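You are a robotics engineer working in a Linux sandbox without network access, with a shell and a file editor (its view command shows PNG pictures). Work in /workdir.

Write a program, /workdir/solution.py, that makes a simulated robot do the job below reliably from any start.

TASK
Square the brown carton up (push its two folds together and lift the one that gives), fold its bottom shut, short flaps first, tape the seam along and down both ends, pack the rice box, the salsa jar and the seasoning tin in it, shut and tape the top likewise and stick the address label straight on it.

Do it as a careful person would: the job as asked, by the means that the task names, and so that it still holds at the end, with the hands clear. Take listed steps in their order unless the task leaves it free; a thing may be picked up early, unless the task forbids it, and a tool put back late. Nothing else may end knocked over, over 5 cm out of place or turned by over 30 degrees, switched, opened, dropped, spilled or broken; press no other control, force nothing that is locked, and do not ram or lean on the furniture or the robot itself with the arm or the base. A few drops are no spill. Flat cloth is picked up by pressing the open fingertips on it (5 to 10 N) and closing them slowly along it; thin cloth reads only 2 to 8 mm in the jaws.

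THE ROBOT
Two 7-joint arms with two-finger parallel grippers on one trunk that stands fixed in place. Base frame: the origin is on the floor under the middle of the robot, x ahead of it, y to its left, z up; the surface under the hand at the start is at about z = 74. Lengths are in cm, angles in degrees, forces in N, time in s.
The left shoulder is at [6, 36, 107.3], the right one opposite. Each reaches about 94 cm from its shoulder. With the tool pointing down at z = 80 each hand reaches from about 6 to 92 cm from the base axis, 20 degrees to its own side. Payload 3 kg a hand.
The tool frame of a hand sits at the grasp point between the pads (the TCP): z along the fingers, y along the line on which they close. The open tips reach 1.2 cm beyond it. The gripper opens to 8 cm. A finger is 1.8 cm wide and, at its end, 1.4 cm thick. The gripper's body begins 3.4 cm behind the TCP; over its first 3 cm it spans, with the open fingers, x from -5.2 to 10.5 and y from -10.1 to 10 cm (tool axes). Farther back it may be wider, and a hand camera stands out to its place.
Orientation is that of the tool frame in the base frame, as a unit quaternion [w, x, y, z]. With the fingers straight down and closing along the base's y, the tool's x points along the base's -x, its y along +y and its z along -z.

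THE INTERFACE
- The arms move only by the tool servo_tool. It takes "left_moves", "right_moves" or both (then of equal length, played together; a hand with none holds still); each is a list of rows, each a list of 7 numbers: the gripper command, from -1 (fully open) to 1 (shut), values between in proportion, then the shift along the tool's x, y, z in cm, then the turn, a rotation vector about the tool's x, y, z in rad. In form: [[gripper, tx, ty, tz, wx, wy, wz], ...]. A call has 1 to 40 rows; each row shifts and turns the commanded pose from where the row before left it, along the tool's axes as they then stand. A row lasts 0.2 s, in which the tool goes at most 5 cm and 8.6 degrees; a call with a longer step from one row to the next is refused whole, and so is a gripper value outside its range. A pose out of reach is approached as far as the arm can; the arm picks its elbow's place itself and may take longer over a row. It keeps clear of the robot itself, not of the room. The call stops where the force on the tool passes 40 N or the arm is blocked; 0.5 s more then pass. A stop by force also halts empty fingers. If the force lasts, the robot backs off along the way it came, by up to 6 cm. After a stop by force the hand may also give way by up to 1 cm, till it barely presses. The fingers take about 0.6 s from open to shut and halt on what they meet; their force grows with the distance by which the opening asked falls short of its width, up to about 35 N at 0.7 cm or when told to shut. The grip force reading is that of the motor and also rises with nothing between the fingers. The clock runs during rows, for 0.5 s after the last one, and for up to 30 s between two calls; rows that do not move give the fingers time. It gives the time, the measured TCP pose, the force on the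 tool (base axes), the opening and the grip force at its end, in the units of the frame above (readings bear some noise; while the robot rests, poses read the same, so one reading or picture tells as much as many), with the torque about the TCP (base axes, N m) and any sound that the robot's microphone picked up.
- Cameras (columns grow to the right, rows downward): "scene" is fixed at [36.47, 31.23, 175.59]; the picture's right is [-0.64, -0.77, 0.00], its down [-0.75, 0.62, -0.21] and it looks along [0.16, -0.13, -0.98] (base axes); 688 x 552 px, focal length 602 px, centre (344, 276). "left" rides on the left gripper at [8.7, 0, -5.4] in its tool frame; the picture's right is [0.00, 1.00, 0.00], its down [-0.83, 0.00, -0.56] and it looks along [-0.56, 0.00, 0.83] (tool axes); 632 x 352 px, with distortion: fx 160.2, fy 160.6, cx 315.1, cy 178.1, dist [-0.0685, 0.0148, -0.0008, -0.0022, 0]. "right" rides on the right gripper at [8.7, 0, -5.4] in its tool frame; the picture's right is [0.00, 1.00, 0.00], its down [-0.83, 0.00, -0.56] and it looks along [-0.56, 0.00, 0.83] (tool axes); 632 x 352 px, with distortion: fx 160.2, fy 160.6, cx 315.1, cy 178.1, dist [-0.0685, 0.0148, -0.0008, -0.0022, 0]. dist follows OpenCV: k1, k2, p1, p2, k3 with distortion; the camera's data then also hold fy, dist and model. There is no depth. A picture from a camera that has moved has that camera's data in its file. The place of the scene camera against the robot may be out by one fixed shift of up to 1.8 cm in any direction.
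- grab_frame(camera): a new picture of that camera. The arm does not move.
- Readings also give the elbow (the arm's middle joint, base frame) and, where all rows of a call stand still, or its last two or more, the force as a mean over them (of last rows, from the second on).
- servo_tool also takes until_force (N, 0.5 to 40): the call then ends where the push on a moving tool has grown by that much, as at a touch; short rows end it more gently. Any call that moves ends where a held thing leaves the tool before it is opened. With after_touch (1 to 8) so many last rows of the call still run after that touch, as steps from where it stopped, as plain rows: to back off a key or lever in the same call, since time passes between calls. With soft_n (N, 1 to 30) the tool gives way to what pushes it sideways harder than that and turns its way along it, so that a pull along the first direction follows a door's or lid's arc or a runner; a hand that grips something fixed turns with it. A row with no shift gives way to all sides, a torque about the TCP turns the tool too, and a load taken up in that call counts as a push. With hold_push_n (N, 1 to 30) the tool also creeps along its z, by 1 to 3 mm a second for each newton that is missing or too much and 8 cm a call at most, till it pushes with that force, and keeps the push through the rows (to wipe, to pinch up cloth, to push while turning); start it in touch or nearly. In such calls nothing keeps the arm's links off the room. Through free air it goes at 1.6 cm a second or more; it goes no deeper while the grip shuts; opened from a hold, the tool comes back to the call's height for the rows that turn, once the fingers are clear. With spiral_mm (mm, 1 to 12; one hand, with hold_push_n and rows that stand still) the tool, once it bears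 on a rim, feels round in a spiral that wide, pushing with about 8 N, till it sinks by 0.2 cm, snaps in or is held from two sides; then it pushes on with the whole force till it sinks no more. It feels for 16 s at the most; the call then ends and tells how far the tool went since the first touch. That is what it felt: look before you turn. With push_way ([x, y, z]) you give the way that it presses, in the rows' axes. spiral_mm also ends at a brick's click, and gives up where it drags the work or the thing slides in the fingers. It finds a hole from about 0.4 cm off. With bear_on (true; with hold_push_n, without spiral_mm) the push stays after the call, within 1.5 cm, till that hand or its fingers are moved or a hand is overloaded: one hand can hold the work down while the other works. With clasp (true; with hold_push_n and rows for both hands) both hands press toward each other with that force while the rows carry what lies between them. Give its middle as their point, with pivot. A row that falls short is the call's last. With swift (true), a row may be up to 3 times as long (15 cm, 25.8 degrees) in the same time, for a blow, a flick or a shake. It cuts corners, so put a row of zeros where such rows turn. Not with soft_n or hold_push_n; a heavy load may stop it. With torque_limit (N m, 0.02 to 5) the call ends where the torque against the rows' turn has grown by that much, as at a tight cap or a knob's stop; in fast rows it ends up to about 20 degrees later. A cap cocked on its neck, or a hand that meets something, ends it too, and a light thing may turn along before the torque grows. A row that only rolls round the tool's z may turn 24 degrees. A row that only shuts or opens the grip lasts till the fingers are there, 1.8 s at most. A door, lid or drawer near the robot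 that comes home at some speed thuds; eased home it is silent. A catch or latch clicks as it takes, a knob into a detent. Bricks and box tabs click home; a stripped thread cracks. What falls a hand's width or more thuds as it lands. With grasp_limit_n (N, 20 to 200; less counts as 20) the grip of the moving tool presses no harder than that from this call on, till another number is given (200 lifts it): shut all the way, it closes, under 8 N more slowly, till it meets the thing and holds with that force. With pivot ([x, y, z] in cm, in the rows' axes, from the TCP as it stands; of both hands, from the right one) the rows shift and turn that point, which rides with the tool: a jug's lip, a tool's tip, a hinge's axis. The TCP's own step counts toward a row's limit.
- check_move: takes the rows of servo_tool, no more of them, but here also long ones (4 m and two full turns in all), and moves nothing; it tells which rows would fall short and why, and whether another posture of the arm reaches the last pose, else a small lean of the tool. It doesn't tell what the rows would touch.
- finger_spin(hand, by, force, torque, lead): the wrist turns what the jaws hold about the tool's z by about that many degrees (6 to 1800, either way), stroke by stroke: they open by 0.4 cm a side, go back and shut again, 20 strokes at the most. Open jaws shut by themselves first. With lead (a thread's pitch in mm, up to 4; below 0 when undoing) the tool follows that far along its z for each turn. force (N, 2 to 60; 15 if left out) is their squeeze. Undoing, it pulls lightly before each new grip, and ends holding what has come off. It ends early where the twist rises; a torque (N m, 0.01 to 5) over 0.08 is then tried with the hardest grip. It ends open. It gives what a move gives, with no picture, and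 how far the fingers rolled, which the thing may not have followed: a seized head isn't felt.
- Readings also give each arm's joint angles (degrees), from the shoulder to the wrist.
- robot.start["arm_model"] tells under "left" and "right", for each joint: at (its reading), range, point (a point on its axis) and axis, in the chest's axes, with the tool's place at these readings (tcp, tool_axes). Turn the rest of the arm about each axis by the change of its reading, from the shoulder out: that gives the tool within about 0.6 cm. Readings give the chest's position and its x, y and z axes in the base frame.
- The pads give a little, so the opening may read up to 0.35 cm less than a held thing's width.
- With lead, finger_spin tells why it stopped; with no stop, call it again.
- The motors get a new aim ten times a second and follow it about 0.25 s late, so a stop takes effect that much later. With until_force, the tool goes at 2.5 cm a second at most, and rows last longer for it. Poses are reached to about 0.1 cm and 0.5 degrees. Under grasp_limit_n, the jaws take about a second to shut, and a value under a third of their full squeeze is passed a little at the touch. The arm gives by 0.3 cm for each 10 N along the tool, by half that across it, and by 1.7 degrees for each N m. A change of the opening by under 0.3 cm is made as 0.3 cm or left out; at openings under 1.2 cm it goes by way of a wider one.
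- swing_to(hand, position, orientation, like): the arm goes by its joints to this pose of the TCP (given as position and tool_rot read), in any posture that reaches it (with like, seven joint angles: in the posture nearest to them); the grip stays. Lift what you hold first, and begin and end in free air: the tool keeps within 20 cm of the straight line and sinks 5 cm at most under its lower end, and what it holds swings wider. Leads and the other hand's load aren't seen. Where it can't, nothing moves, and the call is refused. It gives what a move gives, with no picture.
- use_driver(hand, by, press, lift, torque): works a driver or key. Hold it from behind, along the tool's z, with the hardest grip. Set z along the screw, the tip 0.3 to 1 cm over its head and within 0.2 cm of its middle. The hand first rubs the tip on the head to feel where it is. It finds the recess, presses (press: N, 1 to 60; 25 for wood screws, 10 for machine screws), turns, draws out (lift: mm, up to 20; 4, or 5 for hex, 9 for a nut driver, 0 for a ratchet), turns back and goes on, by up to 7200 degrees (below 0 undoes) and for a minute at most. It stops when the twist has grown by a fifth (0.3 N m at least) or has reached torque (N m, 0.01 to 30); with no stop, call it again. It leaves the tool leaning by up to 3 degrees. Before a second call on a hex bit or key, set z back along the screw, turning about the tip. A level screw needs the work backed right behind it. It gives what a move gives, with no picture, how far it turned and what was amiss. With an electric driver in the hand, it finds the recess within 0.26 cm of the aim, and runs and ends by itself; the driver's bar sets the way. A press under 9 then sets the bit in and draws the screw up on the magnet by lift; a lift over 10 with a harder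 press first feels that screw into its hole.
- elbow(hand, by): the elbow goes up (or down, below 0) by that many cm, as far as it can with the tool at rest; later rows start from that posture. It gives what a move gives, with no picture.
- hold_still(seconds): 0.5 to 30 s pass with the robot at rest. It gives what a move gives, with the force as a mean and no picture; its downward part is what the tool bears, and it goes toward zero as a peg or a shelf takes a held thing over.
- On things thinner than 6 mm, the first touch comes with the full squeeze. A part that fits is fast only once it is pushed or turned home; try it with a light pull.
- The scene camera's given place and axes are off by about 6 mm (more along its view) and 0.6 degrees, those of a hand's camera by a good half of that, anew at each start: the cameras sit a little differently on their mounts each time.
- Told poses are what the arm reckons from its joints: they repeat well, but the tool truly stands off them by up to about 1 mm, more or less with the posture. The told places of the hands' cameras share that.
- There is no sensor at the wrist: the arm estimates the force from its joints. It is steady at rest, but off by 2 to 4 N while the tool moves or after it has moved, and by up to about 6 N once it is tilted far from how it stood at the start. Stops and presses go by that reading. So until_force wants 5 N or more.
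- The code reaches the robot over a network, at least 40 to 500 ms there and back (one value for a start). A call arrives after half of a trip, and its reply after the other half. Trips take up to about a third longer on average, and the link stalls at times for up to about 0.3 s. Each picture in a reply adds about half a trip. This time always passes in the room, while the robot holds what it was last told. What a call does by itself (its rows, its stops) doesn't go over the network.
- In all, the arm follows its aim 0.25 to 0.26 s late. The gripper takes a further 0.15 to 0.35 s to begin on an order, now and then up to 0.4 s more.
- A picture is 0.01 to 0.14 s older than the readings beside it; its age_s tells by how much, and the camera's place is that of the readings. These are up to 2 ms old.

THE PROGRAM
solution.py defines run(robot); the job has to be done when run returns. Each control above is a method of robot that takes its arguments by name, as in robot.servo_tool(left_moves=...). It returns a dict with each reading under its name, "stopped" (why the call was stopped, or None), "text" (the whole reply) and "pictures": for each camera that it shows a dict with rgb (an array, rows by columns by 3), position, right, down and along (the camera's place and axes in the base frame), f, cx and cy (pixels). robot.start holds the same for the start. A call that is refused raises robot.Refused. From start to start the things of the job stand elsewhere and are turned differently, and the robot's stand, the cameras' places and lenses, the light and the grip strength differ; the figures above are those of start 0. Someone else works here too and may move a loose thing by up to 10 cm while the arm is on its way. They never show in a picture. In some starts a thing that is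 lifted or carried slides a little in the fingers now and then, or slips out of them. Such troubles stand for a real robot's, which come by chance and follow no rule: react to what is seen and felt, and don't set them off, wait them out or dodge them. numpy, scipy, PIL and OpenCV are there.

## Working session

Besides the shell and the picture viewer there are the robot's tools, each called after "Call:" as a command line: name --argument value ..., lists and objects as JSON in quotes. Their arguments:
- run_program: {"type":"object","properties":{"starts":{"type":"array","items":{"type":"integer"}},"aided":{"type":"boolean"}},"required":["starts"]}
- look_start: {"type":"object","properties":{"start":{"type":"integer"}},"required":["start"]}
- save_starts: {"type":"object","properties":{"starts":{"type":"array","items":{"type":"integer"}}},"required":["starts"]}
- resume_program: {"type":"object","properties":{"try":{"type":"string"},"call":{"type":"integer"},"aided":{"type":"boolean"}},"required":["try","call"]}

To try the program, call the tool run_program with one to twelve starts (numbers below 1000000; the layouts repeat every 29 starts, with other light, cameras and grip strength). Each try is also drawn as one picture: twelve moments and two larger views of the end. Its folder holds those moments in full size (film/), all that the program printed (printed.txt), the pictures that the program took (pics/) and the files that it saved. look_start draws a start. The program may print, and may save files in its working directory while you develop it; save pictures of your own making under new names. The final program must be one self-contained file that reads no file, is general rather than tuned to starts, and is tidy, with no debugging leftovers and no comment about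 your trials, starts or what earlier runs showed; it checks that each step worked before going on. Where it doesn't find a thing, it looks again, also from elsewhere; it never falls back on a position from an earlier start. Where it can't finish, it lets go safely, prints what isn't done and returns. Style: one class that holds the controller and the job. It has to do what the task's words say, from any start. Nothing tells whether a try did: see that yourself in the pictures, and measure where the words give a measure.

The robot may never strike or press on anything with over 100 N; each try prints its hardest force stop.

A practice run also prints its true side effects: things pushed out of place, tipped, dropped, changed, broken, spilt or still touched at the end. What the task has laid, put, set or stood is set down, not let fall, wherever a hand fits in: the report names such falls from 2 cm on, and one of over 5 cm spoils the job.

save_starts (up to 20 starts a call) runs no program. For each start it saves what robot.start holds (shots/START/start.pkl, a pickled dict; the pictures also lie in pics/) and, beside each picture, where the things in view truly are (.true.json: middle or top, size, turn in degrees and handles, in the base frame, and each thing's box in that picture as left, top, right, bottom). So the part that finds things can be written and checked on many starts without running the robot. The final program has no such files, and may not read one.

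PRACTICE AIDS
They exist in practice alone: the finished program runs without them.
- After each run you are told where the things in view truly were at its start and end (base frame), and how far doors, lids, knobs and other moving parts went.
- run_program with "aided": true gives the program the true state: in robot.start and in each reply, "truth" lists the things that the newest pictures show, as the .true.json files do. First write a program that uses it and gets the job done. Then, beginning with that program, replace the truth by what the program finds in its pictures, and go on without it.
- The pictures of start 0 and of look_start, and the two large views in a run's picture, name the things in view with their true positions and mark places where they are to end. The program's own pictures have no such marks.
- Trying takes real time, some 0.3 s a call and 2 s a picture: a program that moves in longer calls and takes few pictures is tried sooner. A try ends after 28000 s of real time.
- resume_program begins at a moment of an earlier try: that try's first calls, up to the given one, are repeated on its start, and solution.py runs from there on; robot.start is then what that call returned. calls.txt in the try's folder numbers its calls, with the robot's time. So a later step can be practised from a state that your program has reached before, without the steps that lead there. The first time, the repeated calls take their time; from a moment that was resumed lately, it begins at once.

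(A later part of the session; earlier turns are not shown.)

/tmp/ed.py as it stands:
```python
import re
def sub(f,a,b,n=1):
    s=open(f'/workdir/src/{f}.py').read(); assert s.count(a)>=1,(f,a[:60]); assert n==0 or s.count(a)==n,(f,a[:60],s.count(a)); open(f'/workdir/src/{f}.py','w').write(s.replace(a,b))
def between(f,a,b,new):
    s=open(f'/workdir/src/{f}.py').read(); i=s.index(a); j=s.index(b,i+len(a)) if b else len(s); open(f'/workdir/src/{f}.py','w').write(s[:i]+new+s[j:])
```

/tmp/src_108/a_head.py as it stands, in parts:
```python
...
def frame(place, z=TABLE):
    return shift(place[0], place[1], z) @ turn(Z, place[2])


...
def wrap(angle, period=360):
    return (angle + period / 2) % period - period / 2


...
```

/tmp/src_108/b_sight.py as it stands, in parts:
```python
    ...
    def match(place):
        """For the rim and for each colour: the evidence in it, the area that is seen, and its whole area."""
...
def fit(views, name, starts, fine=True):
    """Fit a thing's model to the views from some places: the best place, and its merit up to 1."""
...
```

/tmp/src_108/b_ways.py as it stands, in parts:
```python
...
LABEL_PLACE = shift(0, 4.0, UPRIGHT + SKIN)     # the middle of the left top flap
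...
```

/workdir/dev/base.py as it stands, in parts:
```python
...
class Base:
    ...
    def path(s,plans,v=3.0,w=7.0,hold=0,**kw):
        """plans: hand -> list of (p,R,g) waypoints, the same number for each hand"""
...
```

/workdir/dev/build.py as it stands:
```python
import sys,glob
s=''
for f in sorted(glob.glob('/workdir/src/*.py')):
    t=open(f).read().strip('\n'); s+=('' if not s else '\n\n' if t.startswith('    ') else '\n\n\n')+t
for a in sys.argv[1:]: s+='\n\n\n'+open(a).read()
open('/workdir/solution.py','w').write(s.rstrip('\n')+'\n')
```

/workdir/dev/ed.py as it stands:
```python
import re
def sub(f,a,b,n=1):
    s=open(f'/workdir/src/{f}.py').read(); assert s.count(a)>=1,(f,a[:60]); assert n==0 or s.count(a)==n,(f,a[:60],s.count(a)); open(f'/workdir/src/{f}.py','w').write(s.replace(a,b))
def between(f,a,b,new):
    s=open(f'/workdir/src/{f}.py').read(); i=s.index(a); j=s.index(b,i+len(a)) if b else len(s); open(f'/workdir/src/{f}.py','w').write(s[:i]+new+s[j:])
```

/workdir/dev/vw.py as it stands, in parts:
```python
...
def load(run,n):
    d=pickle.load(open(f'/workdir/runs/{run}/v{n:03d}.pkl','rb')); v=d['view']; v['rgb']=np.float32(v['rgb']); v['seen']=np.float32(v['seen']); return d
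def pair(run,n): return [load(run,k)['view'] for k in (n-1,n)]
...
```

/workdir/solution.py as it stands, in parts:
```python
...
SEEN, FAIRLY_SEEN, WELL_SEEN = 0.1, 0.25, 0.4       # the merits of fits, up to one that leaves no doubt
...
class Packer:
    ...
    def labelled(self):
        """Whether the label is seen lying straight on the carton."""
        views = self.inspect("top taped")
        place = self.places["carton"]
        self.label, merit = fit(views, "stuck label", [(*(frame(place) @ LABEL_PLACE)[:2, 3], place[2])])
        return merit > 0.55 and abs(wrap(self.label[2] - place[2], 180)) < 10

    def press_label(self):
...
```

View /tmp/m.png

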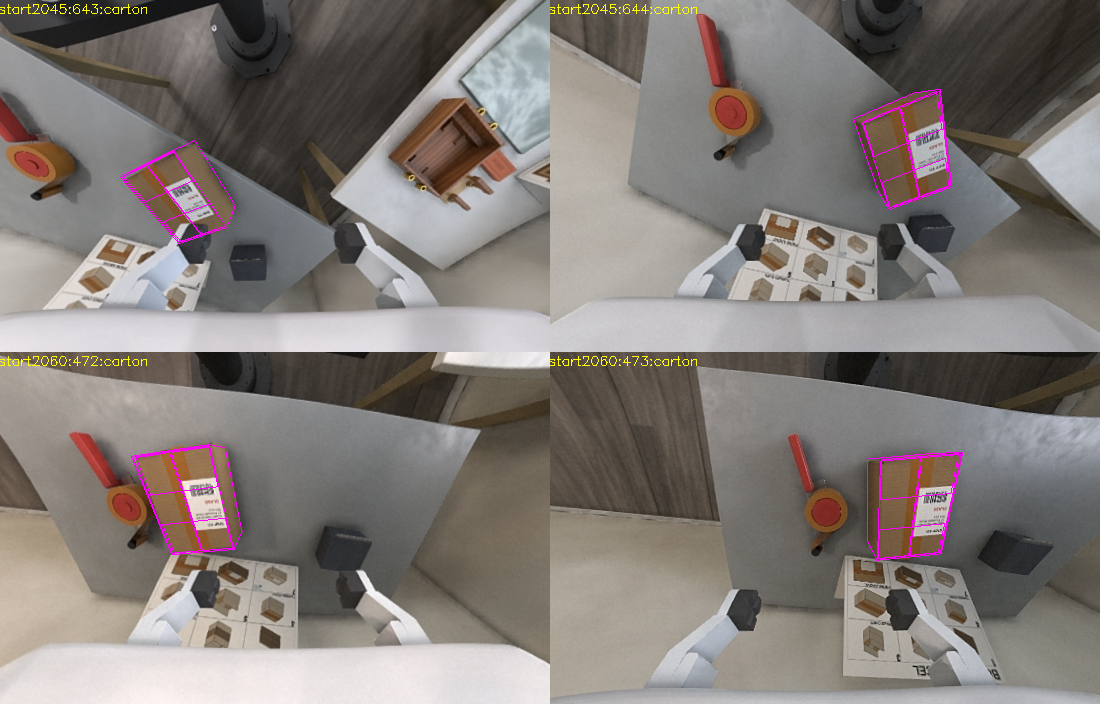

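```bash
cd /workdir && grep -H "stuck label" runs/*/log.txt | awk '{for(i=1;i<=NF;i++) if($i ~ /^0\.[0-9][0-9]$/ || $i ~ /^-0\.[0-9][0-9]$/) m=$i; if (m+0<0.66) print}' | cut -c1-150 | head -50; cat dev/vw.py | head -40
```

```text
runs/079_start41/log.txt:[463 t890]   stuck label [45.  26.9  6.7] -0.03 ([48.9, 31.1, 105.7], -25.0, 101, [99.9, 111.5]) [52.8, 20.2, 84.3]
runs/079_start41/log.txt:[479 t913]   stuck label [44.9 26.9  9.1] -0.04 ([68.3, 39.8, 74.0], -81.0, 180, [74.0, 74.1]) [52.8, 20.2, 84.3]
runs/079_start41/log.txt:[495 t938]   stuck label [ 43.9  29.8 -19.6] -0.08 ([68.3, 39.8, 74.0], -81.0, 180, [74.0, 74.1]) [52.8, 20.2, 84.3]
runs/079_start41/log.txt:[513 t965]   stuck label [45.3 27.  10.9] -0.02 ([68.3, 39.8, 74.0], -81.0, 180, [74.0, 74.1]) [52.8, 20.2, 84.3]
runs/079_start41/log.txt:[531 t994]   stuck label [ 44.7  29.2 -37.5] -0.08 ([68.3, 39.8, 74.0], -81.0, 180, [74.0, 74.1]) [52.8, 20.2, 84.3]
runs/079_start41/log.txt:[550 t1026]   stuck label [ 42.6  29.6 -48.6] -0.05 ([68.3, 39.8, 74.0], -81.0, 180, [74.0, 74.1]) [52.8, 20.2, 84.3]
runs/079_start45/log.txt:[457 t935]   stuck label [57.2 19.1 11. ] -0.32 ([50.1, 38.1, 106.6], -173.0, 89, [100.4, 112.7]) [54.8, 19.2, 84.3]
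runs/079_start45/log.txt:[471 t959]   stuck label [56.8 21.2 21.2] -0.32 ([38.0, 66.1, 74.0], 49.0, 180, [74.0, 74.1]) [54.8, 19.2, 84.3]
runs/079_start45/log.txt:[485 t981]   stuck label [57.2 19.1 11. ] -0.32 ([38.0, 66.1, 74.0], 49.0, 180, [74.0, 74.1]) [54.8, 19.2, 84.3]
runs/079_start45/log.txt:[500 t1003]   stuck label [56.5 19.8 32.9] -0.32 ([38.0, 66.1, 74.0], 49.0, 180, [74.0, 74.1]) [54.8, 19.2, 84.3]
runs/079_start45/log.txt:[516 t1030]   stuck label [56.2 16.8 32.9] -0.32 ([38.0, 66.1, 74.0], 49.0, 180, [74.0, 74.1]) [54.8, 19.2, 84.3]
runs/079_start45/log.txt:[532 t1058]   stuck label [56.8 19.5 32.9] -0.32 ([38.0, 66.1, 74.0], 49.0, 180, [74.0, 74.1]) [54.8, 19.2, 84.3]
runs/084_start43/log.txt:[463 t870]   stuck label [54.2 12.9 -0.1] -0.14 ([41.2, 18.9, 99.6], -70.0, 55, [95.0, 104.2]) [46.2, 21.4, 84.3]
runs/084_start48/log.txt:[439 t822]   stuck label [ 63.9  11.3 -22.4] -0.17 ([54.0, 17.2, 99.6], -87.0, 55, [95.0, 104.2]) [59.5, 18.1, 84.3]
runs/085_start53/log.txt:[499 t901]   stuck label [54.7 25.2 54.3] 0.16 ([43.8, 30.7, 106.2], 8.0, 88, [99.8, 112.5]) [48.1, 19.0, 84.3]
runs/085_start53/log.txt:[512 t919]   stuck label [52.2 24.5 10.1] 0.21 ([43.5, 30.4, 106.4], 9.0, 90, [100.0, 112.8]) [48.1, 19.0, 84.3]
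runs/085_start53/log.txt:[516 t922]   stuck label [57.9 24.4 -4.9] 0.27 ([43.6, 30.2, 106.4], 9.0, 90, [100.0, 112.8]) [48.1, 19.0, 84.3]
runs/086_start39/log.txt:[426 t775]   stuck label [48.6 24.5 20.7] 0.20 ([40.2, 32.4, 106.2], 14.0, 88, [99.6, 112.8]) [45.7, 21.3, 84.3]
runs/086_start39/log.txt:[445 t812]   stuck label [42.4 25.3 41.3] 0.09 ([44.4, 26.6, 80.5], 13.0, 75, [74.0, 87.1]) [45.7, 21.3, 84.3]
runs/086_start39/log.txt:[452 t830]   stuck label [42.4 25.3 41.3] 0.09 ([44.4, 26.6, 80.5], 13.0, 74, [74.0, 87.1]) [45.7, 21.3, 84.3]
runs/086_start39/log.txt:[459 t849]   stuck label [42.4 25.3 41.3] 0.09 ([44.5, 26.6, 80.5], 13.0, 74, [74.0, 87.1]) [45.7, 21.3, 84.3]
runs/086_start39/log.txt:[464 t854]   stuck label [41.5 27.  11.1] 0.14 ([44.5, 26.6, 80.5], 13.0, 74, [74.0, 87.1]) [45.7, 21.3, 84.3]
runs/086_start39/log.txt:[480 t886]   stuck label [42.6 25.3 41.3] 0.08 ([44.5, 26.6, 80.5], 13.0, 74, [74.0, 87.1]) [45.7, 21.3, 84.3]
runs/086_start39/log.txt:[487 t905]   stuck label [42.6 25.3 41.3] 0.08 ([44.5, 26.6, 80.5], 13.0, 74, [74.0, 87.1]) [45.7, 21.3, 84.3]
runs/086_start39/log.txt:[494 t924]   stuck label [42.6 25.3 41.3] 0.08 ([44.5, 26.6, 80.5], 13.0, 74, [74.0, 87.1]) [45.8, 21.3, 84.3]
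runs/086_start39/log.txt:[499 t930]   stuck label [41.6 27.1  9.5] 0.14 ([44.5, 26.6, 80.5], 13.0, 74, [74.0, 87.1]) [45.8, 21.3, 84.3]
runs/086_start39/log.txt:[515 t963]   stuck label [42.5 25.4 41.3] 0.08 ([44.5, 26.6, 80.5], 13.0, 74, [74.0, 87.1]) [45.8, 21.3, 84.3]
runs/086_start39/log.txt:[522 t982]   stuck label [42.2 25.4 38.2] 0.09 ([44.5, 26.6, 80.5], 13.0, 74, [74.0, 87.1]) [45.8, 21.3, 84.3]
runs/086_start39/log.txt:[529 t1000]   stuck label [42.5 25.4 41.3] 0.09 ([44.5, 26.6, 80.5], 13.0, 74, [74.0, 87.1]) [45.8, 21.3, 84.3]
runs/086_start39/log.txt:[534 t1006]   stuck label [42.7 26.5 30.6] 0.11 ([44.5, 26.6, 80.5], 13.0, 74, [74.0, 87.1]) [45.8, 21.3, 84.3]
runs/086_start39/log.txt:[550 t1038]   stuck label [41.7 25.5 17.7] 0.08 ([44.5, 26.6, 80.5], 13.0, 74, [74.0, 87.1]) [45.8, 21.3, 84.3]
runs/086_start39/log.txt:[557 t1057]   stuck label [42.5 25.2 33.7] 0.08 ([44.5, 26.6, 80.5], 13.0, 74, [74.0, 87.1]) [45.8, 21.3, 84.3]
runs/086_start39/log.txt:[564 t1076]   stuck label [42.  25.6 16.9] 0.08 ([44.6, 26.6, 80.5], 13.0, 74, [74.0, 87.1]) [45.8, 21.3, 84.3]
runs/086_start39/log.txt:[569 t1081]   stuck label [41.4 27.5  4. ] 0.15 ([44.6, 26.6, 80.5], 13.0, 74, [74.0, 87.1]) [45.8, 21.3, 84.3]
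runs/086_start39/log.txt:[585 t1114]   stuck label [44.2 25.8 26.2] 0.09 ([44.6, 26.6, 80.5], 13.0, 74, [74.0, 87.1]) [45.8, 21.3, 84.3]
runs/086_start39/log.txt:[592 t1133]   stuck label [43.6 25.5 24.7] 0.08 ([44.6, 26.6, 80.5], 13.0, 74, [74.0, 87.1]) [45.8, 21.3, 84.3]
runs/086_start39/log.txt:[599 t1152]   stuck label [44.4 26.  24.7] 0.08 ([44.6, 26.6, 80.5], 13.0, 74, [74.0, 87.1]) [45.9, 21.3, 84.3]
runs/086_start39/log.txt:[604 t1157]   stuck label [41.5 27.4  7.4] 0.15 ([44.6, 26.6, 80.5], 13.0, 74, [74.0, 87.1]) [45.9, 21.3, 84.3]
runs/087_start39/log.txt:[431 t784]   stuck label [44.4 22.6 38.2] -0.33 ([40.3, 36.4, 106.8], 10.0, 90, [100.5, 113.1]) [45.7, 21.3, 84.3]
runs/088_start77/log.txt:[448 t908]   stuck label [ 63.6   3.9 -24.5] -0.10 ([50.9, 10.3, 99.8], -79.0, 55, [95.3, 104.3]) [56.6, 11.4, 84.3]
runs/088_start77/log.txt:[455 t928]   stuck label [ 62.8   5.2 -11.8] -0.14 ([50.9, 10.3, 99.7], -79.0, 55, [95.2, 104.2]) [56.6, 11.4, 84.3]
runs/097_start2015/log.txt:[470 t885]   stuck label [47.8 22.3 31.1] -0.31 None None
runs/097_start2017/log.txt:[501 t900]   stuck label [58.3 22.  32.8] -0.17 None None
runs/097_start2017/log.txt:[508 t919]   stuck label [59.1 22.6 58.1] -0.12 None None
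runs/097_start2017/log.txt:[515 t938]   stuck label [57.9 22.  32.8] -0.18 None None
runs/097_start2017/log.txt:[521 t948]   stuck label [54.8 15.  12.7] -0.32 None None
runs/097_start2017/log.txt:[538 t982]   stuck label [56.2 14.9 19.6] -0.32 None None
runs/097_start2017/log.txt:[545 t1001]   stuck label [56.2 15.3 19.6] -0.33 None None
runs/097_start2017/log.txt:[552 t1020]   stuck label [56.2 15.3 19.6] -0.33 None None
runs/097_start2017/log.txt:[559 t1030]   stuck label [56.3 14.9 19.6] -0.32 None None
import sys,glob,pickle; sys.path.insert(0,'/workdir/dev')
from see import *
def load(run,n):
    d=pickle.load(open(f'/workdir/runs/{run}/v{n:03d}.pkl','rb')); v=d['view']; v['rgb']=np.float32(v['rgb']); v['seen']=np.float32(v['seen']); return d
def pair(run,n): return [load(run,k)['view'] for k in (n-1,n)]
def raw(v,gain=120): return np.uint8(np.clip(v['rgb'][:,:,::-1]*gain,0,255))
```

```bash
cd /workdir && grep -H "stuck label" runs/*/log.txt | awk '{for(i=1;i<=NF;i++) if($i ~ /^0\.[0-9][0-9]$/ || $i ~ /^-0\.[0-9][0-9]$/) m=$i; if (m+0<0.66 && m+0>0.25) print}' | cut -c1-110 | head -30
cat > dev/lbl_t.py <<'E'
from vw import *
import re,glob,os
rows=[]
for log in sorted(glob.glob('/workdir/runs/*/log.txt')):
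    run=log.split('/')[-2]
    if int(run[:3])<85: continue
    seen=set()
    for l in open(log):
        m=re.match(r'\[(\d+) t\d+\]\s+stuck label \[(.*?)\] (-?[\d.]+)',l)
        if m and 0.1<float(m[3])<0.7 and len(seen)<2:
            n=int(m[1]); seen.add(n)
            try:
                d=load(run,n); vs=pair(run,n)
            except Exception as e: continue
            place=d['places']['carton']; mid=(frame(place)@LABEL_PLACE)[:2,3]
            a,ma=fit(vs,'stuck label',[(*mid,place[2])])
            b,mb=fit(vs,'stuck label',[(*mid,place[2]+y) for y in (30,60,90,120,150)])
            c,mc=fit(vs,'stuck label',[(*mid,place[2]+y) for y in (0,30,60,90,120,150)])
            print(run,n,m[3],'| straight',np.round(a[:2]-mid,1),round(wrap(a[2]-place[2],180)),round(ma,2),'| turned',round(wrap(b[2]-place[2],180)),round(mb,2),'| all',round(wrap(c[2]-place[2],180)),round(mc,2))
E
dev/py dev/lbl_t.py
```

```text
runs/085_start53/log.txt:[516 t922]   stuck label [57.9 24.4 -4.9] 0.27 ([43.6, 30.2, 106.4], 9.0, 90, [100.0,
runs/097_start2022/log.txt:[617 t1233]   stuck label [48.7 19.5 16.8] 0.56 None None
runs/104_start2035/log.txt:[460 t825]   stuck label [ 60.6   7.1 -39.7] 0.59 None None
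runs/104_start2035/log.txt:[472 t850]   stuck label [55.9 15.5 11.1] 0.37 None None
runs/104_start2035/log.txt:[484 t874]   stuck label [56.4 15.5 14.1] 0.38 None None
runs/104_start2035/log.txt:[489 t880]   stuck label [57.  15.4  4.6] 0.40 None None
runs/104_start2035/log.txt:[556 t965]   stuck label [56.9 15.5 11.1] 0.41 None None
runs/108_start2045/log.txt:[644 t1204]   stuck label [ 59.5 -19.9  12. ] 0.52 None None
runs/108_start2045/log.txt:[669 t1247]   stuck label [ 59.5 -19.9  12. ] 0.52 None None
runs/108_start2045/log.txt:[695 t1293]   stuck label [ 59.6 -20.   11.3] 0.53 None None
runs/108_start2045/log.txt:[721 t1340]   stuck label [ 59.6 -19.9  11.5] 0.52 None None
runs/108_start2045/log.txt:[747 t1386]   stuck label [ 59.6 -20.   11.7] 0.53 None None
runs/108_start2045/log.txt:[773 t1432]   stuck label [ 59.5 -19.9  11.7] 0.53 None NoneTraceback (most recent call last):
  File "/workdir/dev/lbl_t.py", line 15, in <module>
    place=d['places']['carton']; mid=(frame(place)@LABEL_PLACE)[:2,3]
                                                   ^^^^^^^^^^^
NameError: name 'LABEL_PLACE' is not defined
```

```bash
cd /workdir && grep -n "LABEL_PLACE" src/*.py | head -3; head -20 dev/see.py; sed -i 's/^rows=\[\]/exec([l for l in open("\/workdir\/src\/b_ways.py").read().split("\\n")+open("\/workdir\/src\/a_models.py").read().split("\\n")+open("\/workdir\/src\/a_head.py").read().split("\\n") if l.startswith("LABEL_PLACE")][0])/' dev/lbl_t.py; dev/py dev/lbl_t.py
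```

```text
src/b_ways.py:299:LABEL_PLACE = shift(0, 4.0, UPRIGHT + SKIN)     # the middle of the left top flap
src/b_ways.py:307:    return [LABEL_PLACE @ shift(x, 0, z) @ turn(Y, 45) @ pointing(X, side * Y)
src/b_ways.py:313:    return [LABEL_PLACE @ touching((x, 0, z), turn(Y, tilt) @ pointing(X, side * Y), (0, -side * LABEL_GAP / 2, TIP))
import sys; sys.path.insert(0,'/workdir/dev')
from data import *
for f in ('a_head','a_models','b_sight'): exec(open(f'/workdir/src/{f}.py').read())
def views(L,tag,cal=True):
    out=[]
    for e in L:
        if e['tag']==tag and e['cam']!='scene':
            h=e['cam']; T=e['pose'][h]
            f=[x for x in L if x['cam']==h][0]
            if 'err' not in f: f['err']=mount_error(f['pic'],f['pose'][h])
            out.append(balanced(unhidden(make_view(e['pic'],T[:3,:3]@f['err']*cal),np.r_[e['balls']['left'],e['balls']['right']]),{},AHEAD))
    return out
def overlay(view,name,place,half=10,S=16,ev=None,z=None):
    model=MODELS[name]; z=z or TABLE+max(p[:,2].max() for _,p in model)
    c=np.concatenate(outlines(view,model,place,z)); c=(c.min(0)+c.max(0))/2
    xs,ys=np.meshgrid(c[0]+np.arange(-half,half,1/S),c[1]+np.arange(-half,half,1/S))
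    px=project(view,np.dstack([xs,ys,np.full_like(xs,z)])); rgb=sample(view['rgb'],px); seen=sample(view['seen'],px)
    im=np.uint8(np.clip(rgb[:,:,::-1]*120*(.6+.4*seen[...,None]),0,255))
    if ev: im=np.uint8(127+127*evidence(rgb,ev)*seen)[...,None].repeat(3,2)
    im=np.ascontiguousarray(im)
085_start53 499 0.16 | straight [6.7 6.4] 40 0.16 | turned -48 0.19 | all -48 0.19
085_start53 512 0.21 | straight [4.3 5.8] -8 0.21 | turned 51 0.28 | all 51 0.28
086_start39 426 0.20 | straight [3.  3.6] -3 0.2 | turned -37 0.2 | all -37 0.2
086_start39 464 0.14 | straight [-4.1  6. ] -14 0.14 | turned 62 0.12 | all 62 0.12
088_start77 467 0.69 | straight [-0.1  0.1] 0 0.69 | turned 0 0.69 | all 0 0.69
088_start77 520 0.68 | straight [-0.1  0.1] 0 0.68 | turned 0 0.68 | all 0 0.68
093_start73 539 0.67 | straight [0.5 0.1] 0 0.67 | turned 1 0.67 | all 0 0.67
104_start2025 545 0.66 | straight [0.4 0.1] 0 0.66 | turned 0 0.67 | all 0 0.66
104_start2025 621 0.66 | straight [0.4 0.2] 0 0.66 | turned 0 0.66 | all 0 0.66
108_start2045 644 0.52 | straight [0.3 0. ] -1 0.52 | turned -1 0.52 | all -1 0.52
108_start2045 669 0.52 | straight [0.2 0. ] -1 0.52 | turned -1 0.52 | all -2 0.52
108_start2060 473 0.68 | straight [0.1 0.2] -1 0.68 | turned -1 0.68 | all -1 0.68
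108_start2060 535 0.68 | straight [0.2 0.3] -1 0.68 | turned -2 0.68 | all -1 0.68
```

```bash
cd /workdir && ls runs/104_start2035/ | head -20; ls runs/104_start2035/*.pkl | wc -l; ls runs/097_start2022/*.pkl | wc -l; ls -d runs/10[4-7]* | head -40; grep -n "stuck label" runs/104_start2035/log.txt
```

```text
calls.txt
film
film.png
log.txt
pics
printed.txt
solution.py
state0.pkl
state1.pkl
state10.pkl
state11.pkl
state12.pkl
state13.pkl
state14.pkl
state15.pkl
state16.pkl
state17.pkl
state2.pkl
state3.pkl
state4.pkl
78
85
runs/104_start2024
runs/104_start2025
runs/104_start2026
runs/104_start2027
runs/104_start2028
runs/104_start2029
runs/104_start2030
runs/104_start2031
runs/104_start2032
runs/104_start2033
runs/104_start2034
runs/104_start2035
runs/105_start2017
runs/105_start2024
runs/105_start2026
runs/105_start2029
runs/105_start2030
runs/105_start2031
runs/105_start2034
runs/105_start2035
runs/106_start2017
runs/107_start2017
288:[460 t825]   stuck label [ 60.6   7.1 -39.7] 0.59 None None
294:[472 t850]   stuck label [55.9 15.5 11.1] 0.37 None None
300:[484 t874]   stuck label [56.4 15.5 14.1] 0.38 None None
302:[489 t880]   stuck label [57.  15.4  4.6] 0.40 None None
330:[556 t965]   stuck label [56.9 15.5 11.1] 0.41 None None
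```

```bash
cd /workdir && dev/py - <<'E'
import re
s=open('/workdir/dev/lbl_t.py').read()
s=s.replace("d=load(run,n); vs=pair(run,n)","ks=sorted(k for k in (int(os.path.basename(f)[1:4]) for f in glob.glob(f'/workdir/runs/{run}/v*.pkl')) if k<=n)[-2:]; d=load(run,ks[-1]); vs=[load(run,k)['view'] for k in ks]").replace("len(seen)<2","len(seen)<5").replace("0.1<float","0.3<float")
open('/workdir/dev/lbl_t.py','w').write(s)
E
dev/py dev/lbl_t.py
```

```text
088_start67 452 0.66 | straight [0.7 0.4] 0 0.65 | turned 0 0.65 | all 0 0.65
088_start77 467 0.69 | straight [-0.1  0.1] 0 0.69 | turned 0 0.69 | all 0 0.69
088_start77 520 0.68 | straight [-0.1  0.1] 0 0.68 | turned 0 0.68 | all 0 0.68
093_start73 539 0.67 | straight [0.5 0.1] 0 0.67 | turned 1 0.67 | all 0 0.67
097_start2022 617 0.56 | straight [0.  0.2] -1 0.55 | turned -1 0.55 | all -1 0.55
104_start2025 545 0.66 | straight [0.4 0.1] 0 0.66 | turned 0 0.67 | all 0 0.66
104_start2025 621 0.66 | straight [0.4 0.2] 0 0.66 | turned 0 0.66 | all 0 0.66
104_start2035 460 0.59 | straight [ 5.7 -8.4] -49 0.58 | turned 87 0.61 | all 87 0.61
104_start2035 472 0.37 | straight [ 3.4 -5.2] -67 0.26 | turned -87 0.33 | all -87 0.33
104_start2035 484 0.38 | straight [1. 0.] 2 0.38 | turned -88 0.74 | all 4 0.38
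104_start2035 489 0.40 | straight [ 1.7 -0.1] -9 0.41 | turned -89 0.75 | all -33 0.44
104_start2035 556 0.41 | straight [ 2.  -0.1] -7 0.41 | turned 28 0.43 | all 5 0.41
108_start2045 644 0.52 | straight [0.3 0. ] -1 0.52 | turned -1 0.52 | all -1 0.52
108_start2045 669 0.52 | straight [0.2 0. ] -1 0.52 | turned -1 0.52 | all -2 0.52
108_start2045 695 0.53 | straight [ 0.1 -0. ] 0 0.53 | turned -1 0.53 | all 0 0.53
108_start2045 721 0.52 | straight [ 0.3 -0.1] -2 0.52 | turned -1 0.52 | all -2 0.52
108_start2045 747 0.53 | straight [0.2 0. ] -1 0.53 | turned -1 0.53 | all -1 0.53
108_start2060 473 0.68 | straight [0.1 0.2] -1 0.68 | turned -1 0.68 | all -1 0.68
108_start2060 535 0.68 | straight [0.2 0.3] -1 0.68 | turned -2 0.68 | all -1 0.68
```

```bash
cd /workdir && cat > /tmp/e1.py <<'E'
from ed import *
sub('d_job','''        self.label, merit = fit(views, "stuck label", [(*(frame(place) @ LABEL_PLACE)[:2, 3], place[2])])
        return merit > 0.55 and abs(wrap(self.label[2] - place[2], 180)) < 10
''','''        middle = (frame(place) @ LABEL_PLACE)[:2, 3]
        fits = [fit(views, "stuck label", [(*middle, place[2] + yaw)]) for yaw in range(0, 180, 45)]
        self.label, merit = max(fits, key=lambda found: found[1])
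        return merit > WELL_SEEN and abs(wrap(self.label[2] - place[2], 180)) < 10
''')
E
cp /tmp/e1.py dev/e1.py && dev/py dev/e1.py && dev/py - <<'E'
s=open('/workdir/dev/lbl_t.py').read()
s=s.replace("c,mc=fit(vs,'stuck label',[(*mid,place[2]+y) for y in (0,30,60,90,120,150)])","c,mc=max([fit(vs,'stuck label',[(*mid,place[2]+y)]) for y in range(0,180,45)],key=lambda f:f[1])")
open('/workdir/dev/lbl_t.py','w').write(s)
E
dev/py dev/lbl_t.py; python dev/build.py; python dev/lint.py; wc solution.py
```

```text
088_start67 452 0.66 | straight [0.7 0.4] 0 0.65 | turned 0 0.65 | all 0 0.65
088_start77 467 0.69 | straight [-0.1  0.1] 0 0.69 | turned 0 0.69 | all 0 0.69
088_start77 520 0.68 | straight [-0.1  0.1] 0 0.68 | turned 0 0.68 | all 0 0.68
093_start73 539 0.67 | straight [0.5 0.1] 0 0.67 | turned 1 0.67 | all 1 0.67
097_start2022 617 0.56 | straight [0.  0.2] -1 0.55 | turned -1 0.55 | all -1 0.55
104_start2025 545 0.66 | straight [0.4 0.1] 0 0.66 | turned 0 0.67 | all 0 0.67
104_start2025 621 0.66 | straight [0.4 0.2] 0 0.66 | turned 0 0.66 | all 0 0.66
104_start2035 460 0.59 | straight [ 5.7 -8.4] -49 0.58 | turned 87 0.61 | all 87 0.61
104_start2035 472 0.37 | straight [ 3.4 -5.2] -67 0.26 | turned -87 0.33 | all -88 0.39
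104_start2035 484 0.38 | straight [1. 0.] 2 0.38 | turned -88 0.74 | all -88 0.74
104_start2035 489 0.40 | straight [ 1.7 -0.1] -9 0.41 | turned -89 0.75 | all -88 0.75
104_start2035 556 0.41 | straight [ 2.  -0.1] -7 0.41 | turned 28 0.43 | all -88 0.74
108_start2045 644 0.52 | straight [0.3 0. ] -1 0.52 | turned -1 0.52 | all -1 0.52
108_start2045 669 0.52 | straight [0.2 0. ] -1 0.52 | turned -1 0.52 | all -1 0.52
108_start2045 695 0.53 | straight [ 0.1 -0. ] 0 0.53 | turned -1 0.53 | all -1 0.53
108_start2045 721 0.52 | straight [ 0.3 -0.1] -2 0.52 | turned -1 0.52 | all -1 0.52
108_start2045 747 0.53 | straight [0.2 0. ] -1 0.53 | turned -1 0.53 | all -1 0.53
108_start2060 473 0.68 | straight [0.1 0.2] -1 0.68 | turned -1 0.68 | all -1 0.68
108_start2060 535 0.68 | straight [0.2 0.3] -1 0.68 | turned -2 0.68 | all -1 0.68
unused def run
blank runs [] one blank before def []
no docstring ['folds', '__init__', 'grasp_costs', 'spot_costs']
 1858 11933 96897 solution.py
```

Call:
run_program --starts '[3001,3002,3003,3004,3005,3006,3007,3008,3009,3010,3011,3012]' --aided false

```text
start 3001: the program ran to its end; ended at 993 s after 550 calls; force stops 0; side effects: none; picture: runs/109_start3001/film.png
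truly, at the start (base frame, cm): rice box middle [54.0, 36.1, 77.6], turned -1.0 degrees; brown carton inside top [41.0, 18.5, 82.3], turned -96.0 degrees; salsa jar middle [31.2, -13.9, 77.5], turned -68.0 degrees; seasoning tin middle [41.7, 38.9, 77.7], turned 170.0 degrees; address label middle [51.0, 50.1, 81.5], turned -72.0 degrees; leaflet middle [73.9, 15.0, 87.3], turned -91.0 degrees; brown carton back top flap middle [52.9, 1.3, 75.1], turned to 0.0 degrees (shut 90.0, open 0.0); label feeder middle [53.5, 50.9, 77.7], turned -72.0 degrees; brown carton left bottom flap middle [37.1, 22.5, 74.8], turned to 0.0 degrees (shut 90.0, open 0.0); brown carton back wall middle [43.8, 2.2, 75.1], turned to 178.0 degrees (shut 90.0, open 0.0); brown carton front top flap middle [54.5, 17.2, 74.2], turned to 0.0 degrees (shut 90.0, open 0.0); brown carton left wall middle [45.8, 21.6, 74.8], turned to 2.0 degrees (shut 90.0, open 0.0); brown carton left top flap middle [54.5, 20.7, 74.8], turned to 0.0 degrees (shut 90.0, open 0.0); brown carton front bottom flap middle [36.3, 19.0, 74.2], turned to 0.0 degrees (shut 90.0, open 0.0); red tape gun middle [53.2, -25.3, 76.9], turned -13.0 degrees; brown carton back bottom flap middle [34.7, 3.1, 75.1], turned to 0.0 degrees (shut 90.0, open 0.0)
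truly, at the end (base frame, cm): brown carton middle [44.7, 25.4, 79.2], turned 22.0 degrees; address label middle [46.7, 21.5, 84.5], turned -68.0 degrees; brown carton front top flap middle [46.2, 21.7, 84.3], turned to 90.0 degrees (shut 90.0, open 0.0); brown carton back top flap middle [49.9, 14.3, 84.3], turned to 89.7 degrees (shut 90.0, open 0.0); brown carton left top flap middle [40.9, 15.3, 83.9], turned to 89.7 degrees (shut 90.0, open 0.0); brown carton right top flap middle [55.2, 20.7, 83.9], turned to 89.7 degrees (shut 90.0, open 0.0); brown carton back wall middle [51.4, 10.5, 79.2], turned to 92.3 degrees (shut 90.0, open 0.0); brown carton left wall middle [37.2, 13.6, 79.2], turned to 87.7 degrees (shut 90.0, open 0.0); label feeder middle [53.5, 50.9, 77.7], turned -72.0 degrees; brown carton right wall middle [58.9, 22.3, 79.2], turned to 87.7 degrees (shut 90.0, open 0.0); red tape gun middle [53.4, -25.2, 76.9], turned -12.0 degrees; leaflet middle [74.5, 15.0, 87.3], turned -91.0 degrees
truly, parts that move: brown carton back top flap turns from 90 (shut) to 0 (open) degrees: 0 at the start, -41.9 to 90.1 on the way, 89.7 at the end; brown carton left bottom flap turns from 90 (shut) to 0 (open) degrees: 0 at the start, 0 to 161.8 on the way, 89.7 at the end; brown carton back wall turns from 90 (shut) to 0 (open) degrees: 178 at the start, 45 to 178 on the way, 92.3 at the end; brown carton front top flap turns from 90 (shut) to 0 (open) degrees: 0 at the start, -42.6 to 90.1 on the way, 90 at the end; brown carton left wall turns from 90 (shut) to 0 (open) degrees: 2 at the start, 2 to 135 on the way, 87.7 at the end; brown carton left top flap turns from 90 (shut) to 0 (open) degrees: 0 at the start, -83.7 to 93.6 on the way, 89.7 at the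 end; brown carton front bottom flap turns from 90 (shut) to 0 (open) degrees: 0 at the start, 0 to 90.3 on the way, 90 at the end; brown carton back bottom flap turns from 90 (shut) to 0 (open) degrees: 0 at the start, 0 to 90.3 on the way, 90 at the end

start 3002: the program ran to its end; ended at 1193 s after 627 calls; force stops 0; side effects: none; picture: runs/109_start3002/film.png
truly, at the start (base frame, cm): rice box middle [83.7, 5.6, 77.6], turned -152.0 degrees; brown carton inside top [61.9, -20.1, 82.3], turned -116.0 degrees; salsa jar middle [34.0, -43.3, 77.5], turned -112.0 degrees; seasoning tin middle [84.8, -29.3, 77.7], turned -70.0 degrees; address label middle [89.6, -13.5, 81.5], turned -98.0 degrees; brown carton back bottom flap middle [50.7, -32.4, 75.1], turned to 0.0 degrees (shut 90.0, open 0.0); brown carton back wall middle [58.9, -36.4, 75.1], turned to 178.0 degrees (shut 90.0, open 0.0); red tape gun middle [39.0, -63.6, 76.9], turned -12.0 degrees; brown carton back top flap middle [67.1, -40.5, 75.1], turned to 0.0 degrees (shut 90.0, open 0.0); brown carton front bottom flap middle [57.7, -18.1, 74.2], turned to 0.0 degrees (shut 90.0, open 0.0); brown carton left bottom flap middle [59.6, -15.1, 74.8], turned to 0.0 degrees (shut 90.0, open 0.0); brown carton left wall middle [67.5, -18.9, 74.8], turned to 2.0 degrees (shut 90.0, open 0.0); brown carton front top flap middle [74.1, -26.1, 74.2], turned to 0.0 degrees (shut 90.0, open 0.0); brown carton left top flap middle [75.3, -22.8, 74.8], turned to 0.0 degrees (shut 90.0, open 0.0)
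truly, at the end (base frame, cm): brown carton middle [57.4, -15.0, 87.1], turned -165.0 degrees; rice box middle [83.7, 5.6, 77.6], turned -152.0 degrees; brown carton inside top [59.6, -22.9, 91.6], turned -165.0 degrees; salsa jar middle [34.0, -43.3, 77.5], turned -112.0 degrees; seasoning tin middle [33.9, -78.0, 77.7], turned -156.0 degrees; address label middle [89.6, -13.5, 81.5], turned -98.0 degrees; brown carton right bottom flap middle [52.2, -24.9, 91.8], turned to 90.0 degrees (shut 90.0, open 0.0); brown carton right wall middle [48.3, -26.0, 87.1], turned to 90.1 degrees (shut 90.0, open 0.0); brown carton back bottom flap middle [60.7, -26.9, 92.2], turned to 90.1 degrees (shut 90.0, open 0.0); brown carton front bottom flap middle [58.5, -19.0, 92.2], turned to 90.3 degrees (shut 90.0, open 0.0); brown carton back wall middle [61.7, -30.8, 87.1], turned to 89.9 degrees (shut 90.0, open 0.0); brown carton right top flap middle [48.3, -26.0, 78.4], turned to 0.0 degrees (shut 90.0, open 0.0); brown carton left bottom flap middle [66.9, -21.0, 91.8], turned to 90.0 degrees (shut 90.0, open 0.0); brown carton front top flap middle [57.5, -15.2, 78.0], turned to 2.1 degrees (shut 90.0, open 0.0); brown carton left wall middle [70.9, -19.9, 87.1], turned to 90.1 degrees (shut 90.0, open 0.0); red tape gun middle [39.4, -63.7, 76.9], turned -11.0 degrees
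truly, parts that move: brown carton back bottom flap turns from 90 (shut) to 0 (open) degrees: 0 at the start, 0 to 90.3 on the way, 90.1 at the end; brown carton back wall turns from 90 (shut) to 0 (open) degrees: 178 at the start, 45 to 178 on the way, 89.9 at the end; brown carton back top flap turns from 90 (shut) to 0 (open) degrees: 0 at the start, 0 to 1.9 on the way, 0.7 at the end; brown carton front bottom flap turns from 90 (shut) to 0 (open) degrees: 0 at the start, 0 to 90.3 on the way, 90.3 at the end; brown carton left bottom flap turns from 90 (shut) to 0 (open) degrees: 0 at the start, 0 to 166.3 on the way, 90 at the end; brown carton left wall turns from 90 (shut) to 0 (open) degrees: 2 at the start, 2 to 135 on the way, 90.1 at the end; brown carton front top flap turns from 90 (shut) to 0 (open) degrees: 0 at the start, 0 to 2.1 on the way, 2.1 at the end; brown carton left top flap turns from 90 (shut) to 0 (open) degrees: 0 at the start, -0.1 to 0 on the way, -0 at the end
Not done (it does not look done): tape its bottom; put the tape gun back; turn it on its side; turn it upright; spread its top flaps; pack the rice; pack the jar; pack the tin; fold its top; tape its top; put the tape gun back; lay the label on it; press the label down

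start 3003: the program ran to its end; ended at 860 s after 501 calls; force stops 0; side effects: none; picture: runs/109_start3003/film.png
truly, at the start (base frame, cm): brown carton middle [47.7, 20.5, 74.2], turned -71.0 degrees; rice box middle [40.8, 40.0, 77.6], turned 87.0 degrees; brown carton inside top [43.4, 19.0, 82.3], turned -71.0 degrees; salsa jar middle [34.3, -12.3, 77.5], turned -68.0 degrees; seasoning tin middle [51.5, 47.2, 77.7], turned 13.0 degrees; address label middle [49.2, 59.9, 81.5], turned -87.0 degrees; brown carton back wall middle [52.8, 5.3, 75.1], turned to 178.0 degrees (shut 90.0, open 0.0); brown carton back bottom flap middle [44.2, 2.4, 75.1], turned to 0.0 degrees (shut 90.0, open 0.0); brown carton back top flap middle [61.5, 8.3, 75.1], turned to 0.0 degrees (shut 90.0, open 0.0); brown carton front bottom flap middle [39.0, 17.5, 74.2], turned to 0.0 degrees (shut 90.0, open 0.0); label feeder middle [51.8, 60.0, 77.7], turned -87.0 degrees; brown carton left wall middle [46.5, 23.8, 74.8], turned to 2.0 degrees (shut 90.0, open 0.0); brown carton left bottom flap middle [38.2, 21.0, 74.8], turned to 0.0 degrees (shut 90.0, open 0.0); brown carton front top flap middle [56.3, 23.4, 74.2], turned to 0.0 degrees (shut 90.0, open 0.0); brown carton left top flap middle [54.8, 26.6, 74.8], turned to 0.0 degrees (shut 90.0, open 0.0); red tape gun middle [58.2, -17.8, 76.9], turned 32.0 degrees
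truly, at the end (base frame, cm): brown carton middle [53.8, 19.9, 79.2], turned 13.0 degrees; address label middle [54.9, 15.7, 84.5], turned -76.0 degrees; brown carton front top flap middle [54.7, 16.0, 84.3], turned to 90.0 degrees (shut 90.0, open 0.0); brown carton back top flap middle [56.8, 8.0, 84.3], turned to 89.6 degrees (shut 90.0, open 0.0); brown carton left top flap middle [48.3, 10.3, 83.9], turned to 89.7 degrees (shut 90.0, open 0.0); brown carton right top flap middle [63.2, 13.6, 83.9], turned to 89.7 degrees (shut 90.0, open 0.0); brown carton back wall middle [57.7, 4.0, 79.2], turned to 90.9 degrees (shut 90.0, open 0.0); red tape gun middle [58.8, -17.2, 76.9], turned 33.0 degrees; brown carton left wall middle [44.4, 9.3, 79.2], turned to 89.1 degrees (shut 90.0, open 0.0); label feeder middle [51.8, 60.0, 77.7], turned -87.0 degrees
truly, parts that move: brown carton back wall turns from 90 (shut) to 0 (open) degrees: 178 at the start, 45 to 178 on the way, 90.9 at the end; brown carton back bottom flap turns from 90 (shut) to 0 (open) degrees: 0 at the start, 0 to 90.3 on the way, 90 at the end; brown carton back top flap turns from 90 (shut) to 0 (open) degrees: 0 at the start, -43.2 to 90 on the way, 89.6 at the end; brown carton front bottom flap turns from 90 (shut) to 0 (open) degrees: 0 at the start, 0 to 90.3 on the way, 90 at the end; brown carton left wall turns from 90 (shut) to 0 (open) degrees: 2 at the start, 2 to 135 on the way, 89.1 at the end; brown carton left bottom flap turns from 90 (shut) to 0 (open) degrees: 0 at the start, 0 to 161.2 on the way, 89.7 at the end; brown carton front top flap turns from 90 (shut) to 0 (open) degrees: 0 at the start, -43.8 to 90 on the way, 90 at the end; brown carton left top flap turns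 from 90 (shut) to 0 (open) degrees: 0 at the start, -83.4 to 94.8 on the way, 89.7 at the end

start 3004: the program ran to its end; ended at 1096 s after 542 calls; force stops 0; side effects: none; picture: runs/109_start3004/film.png
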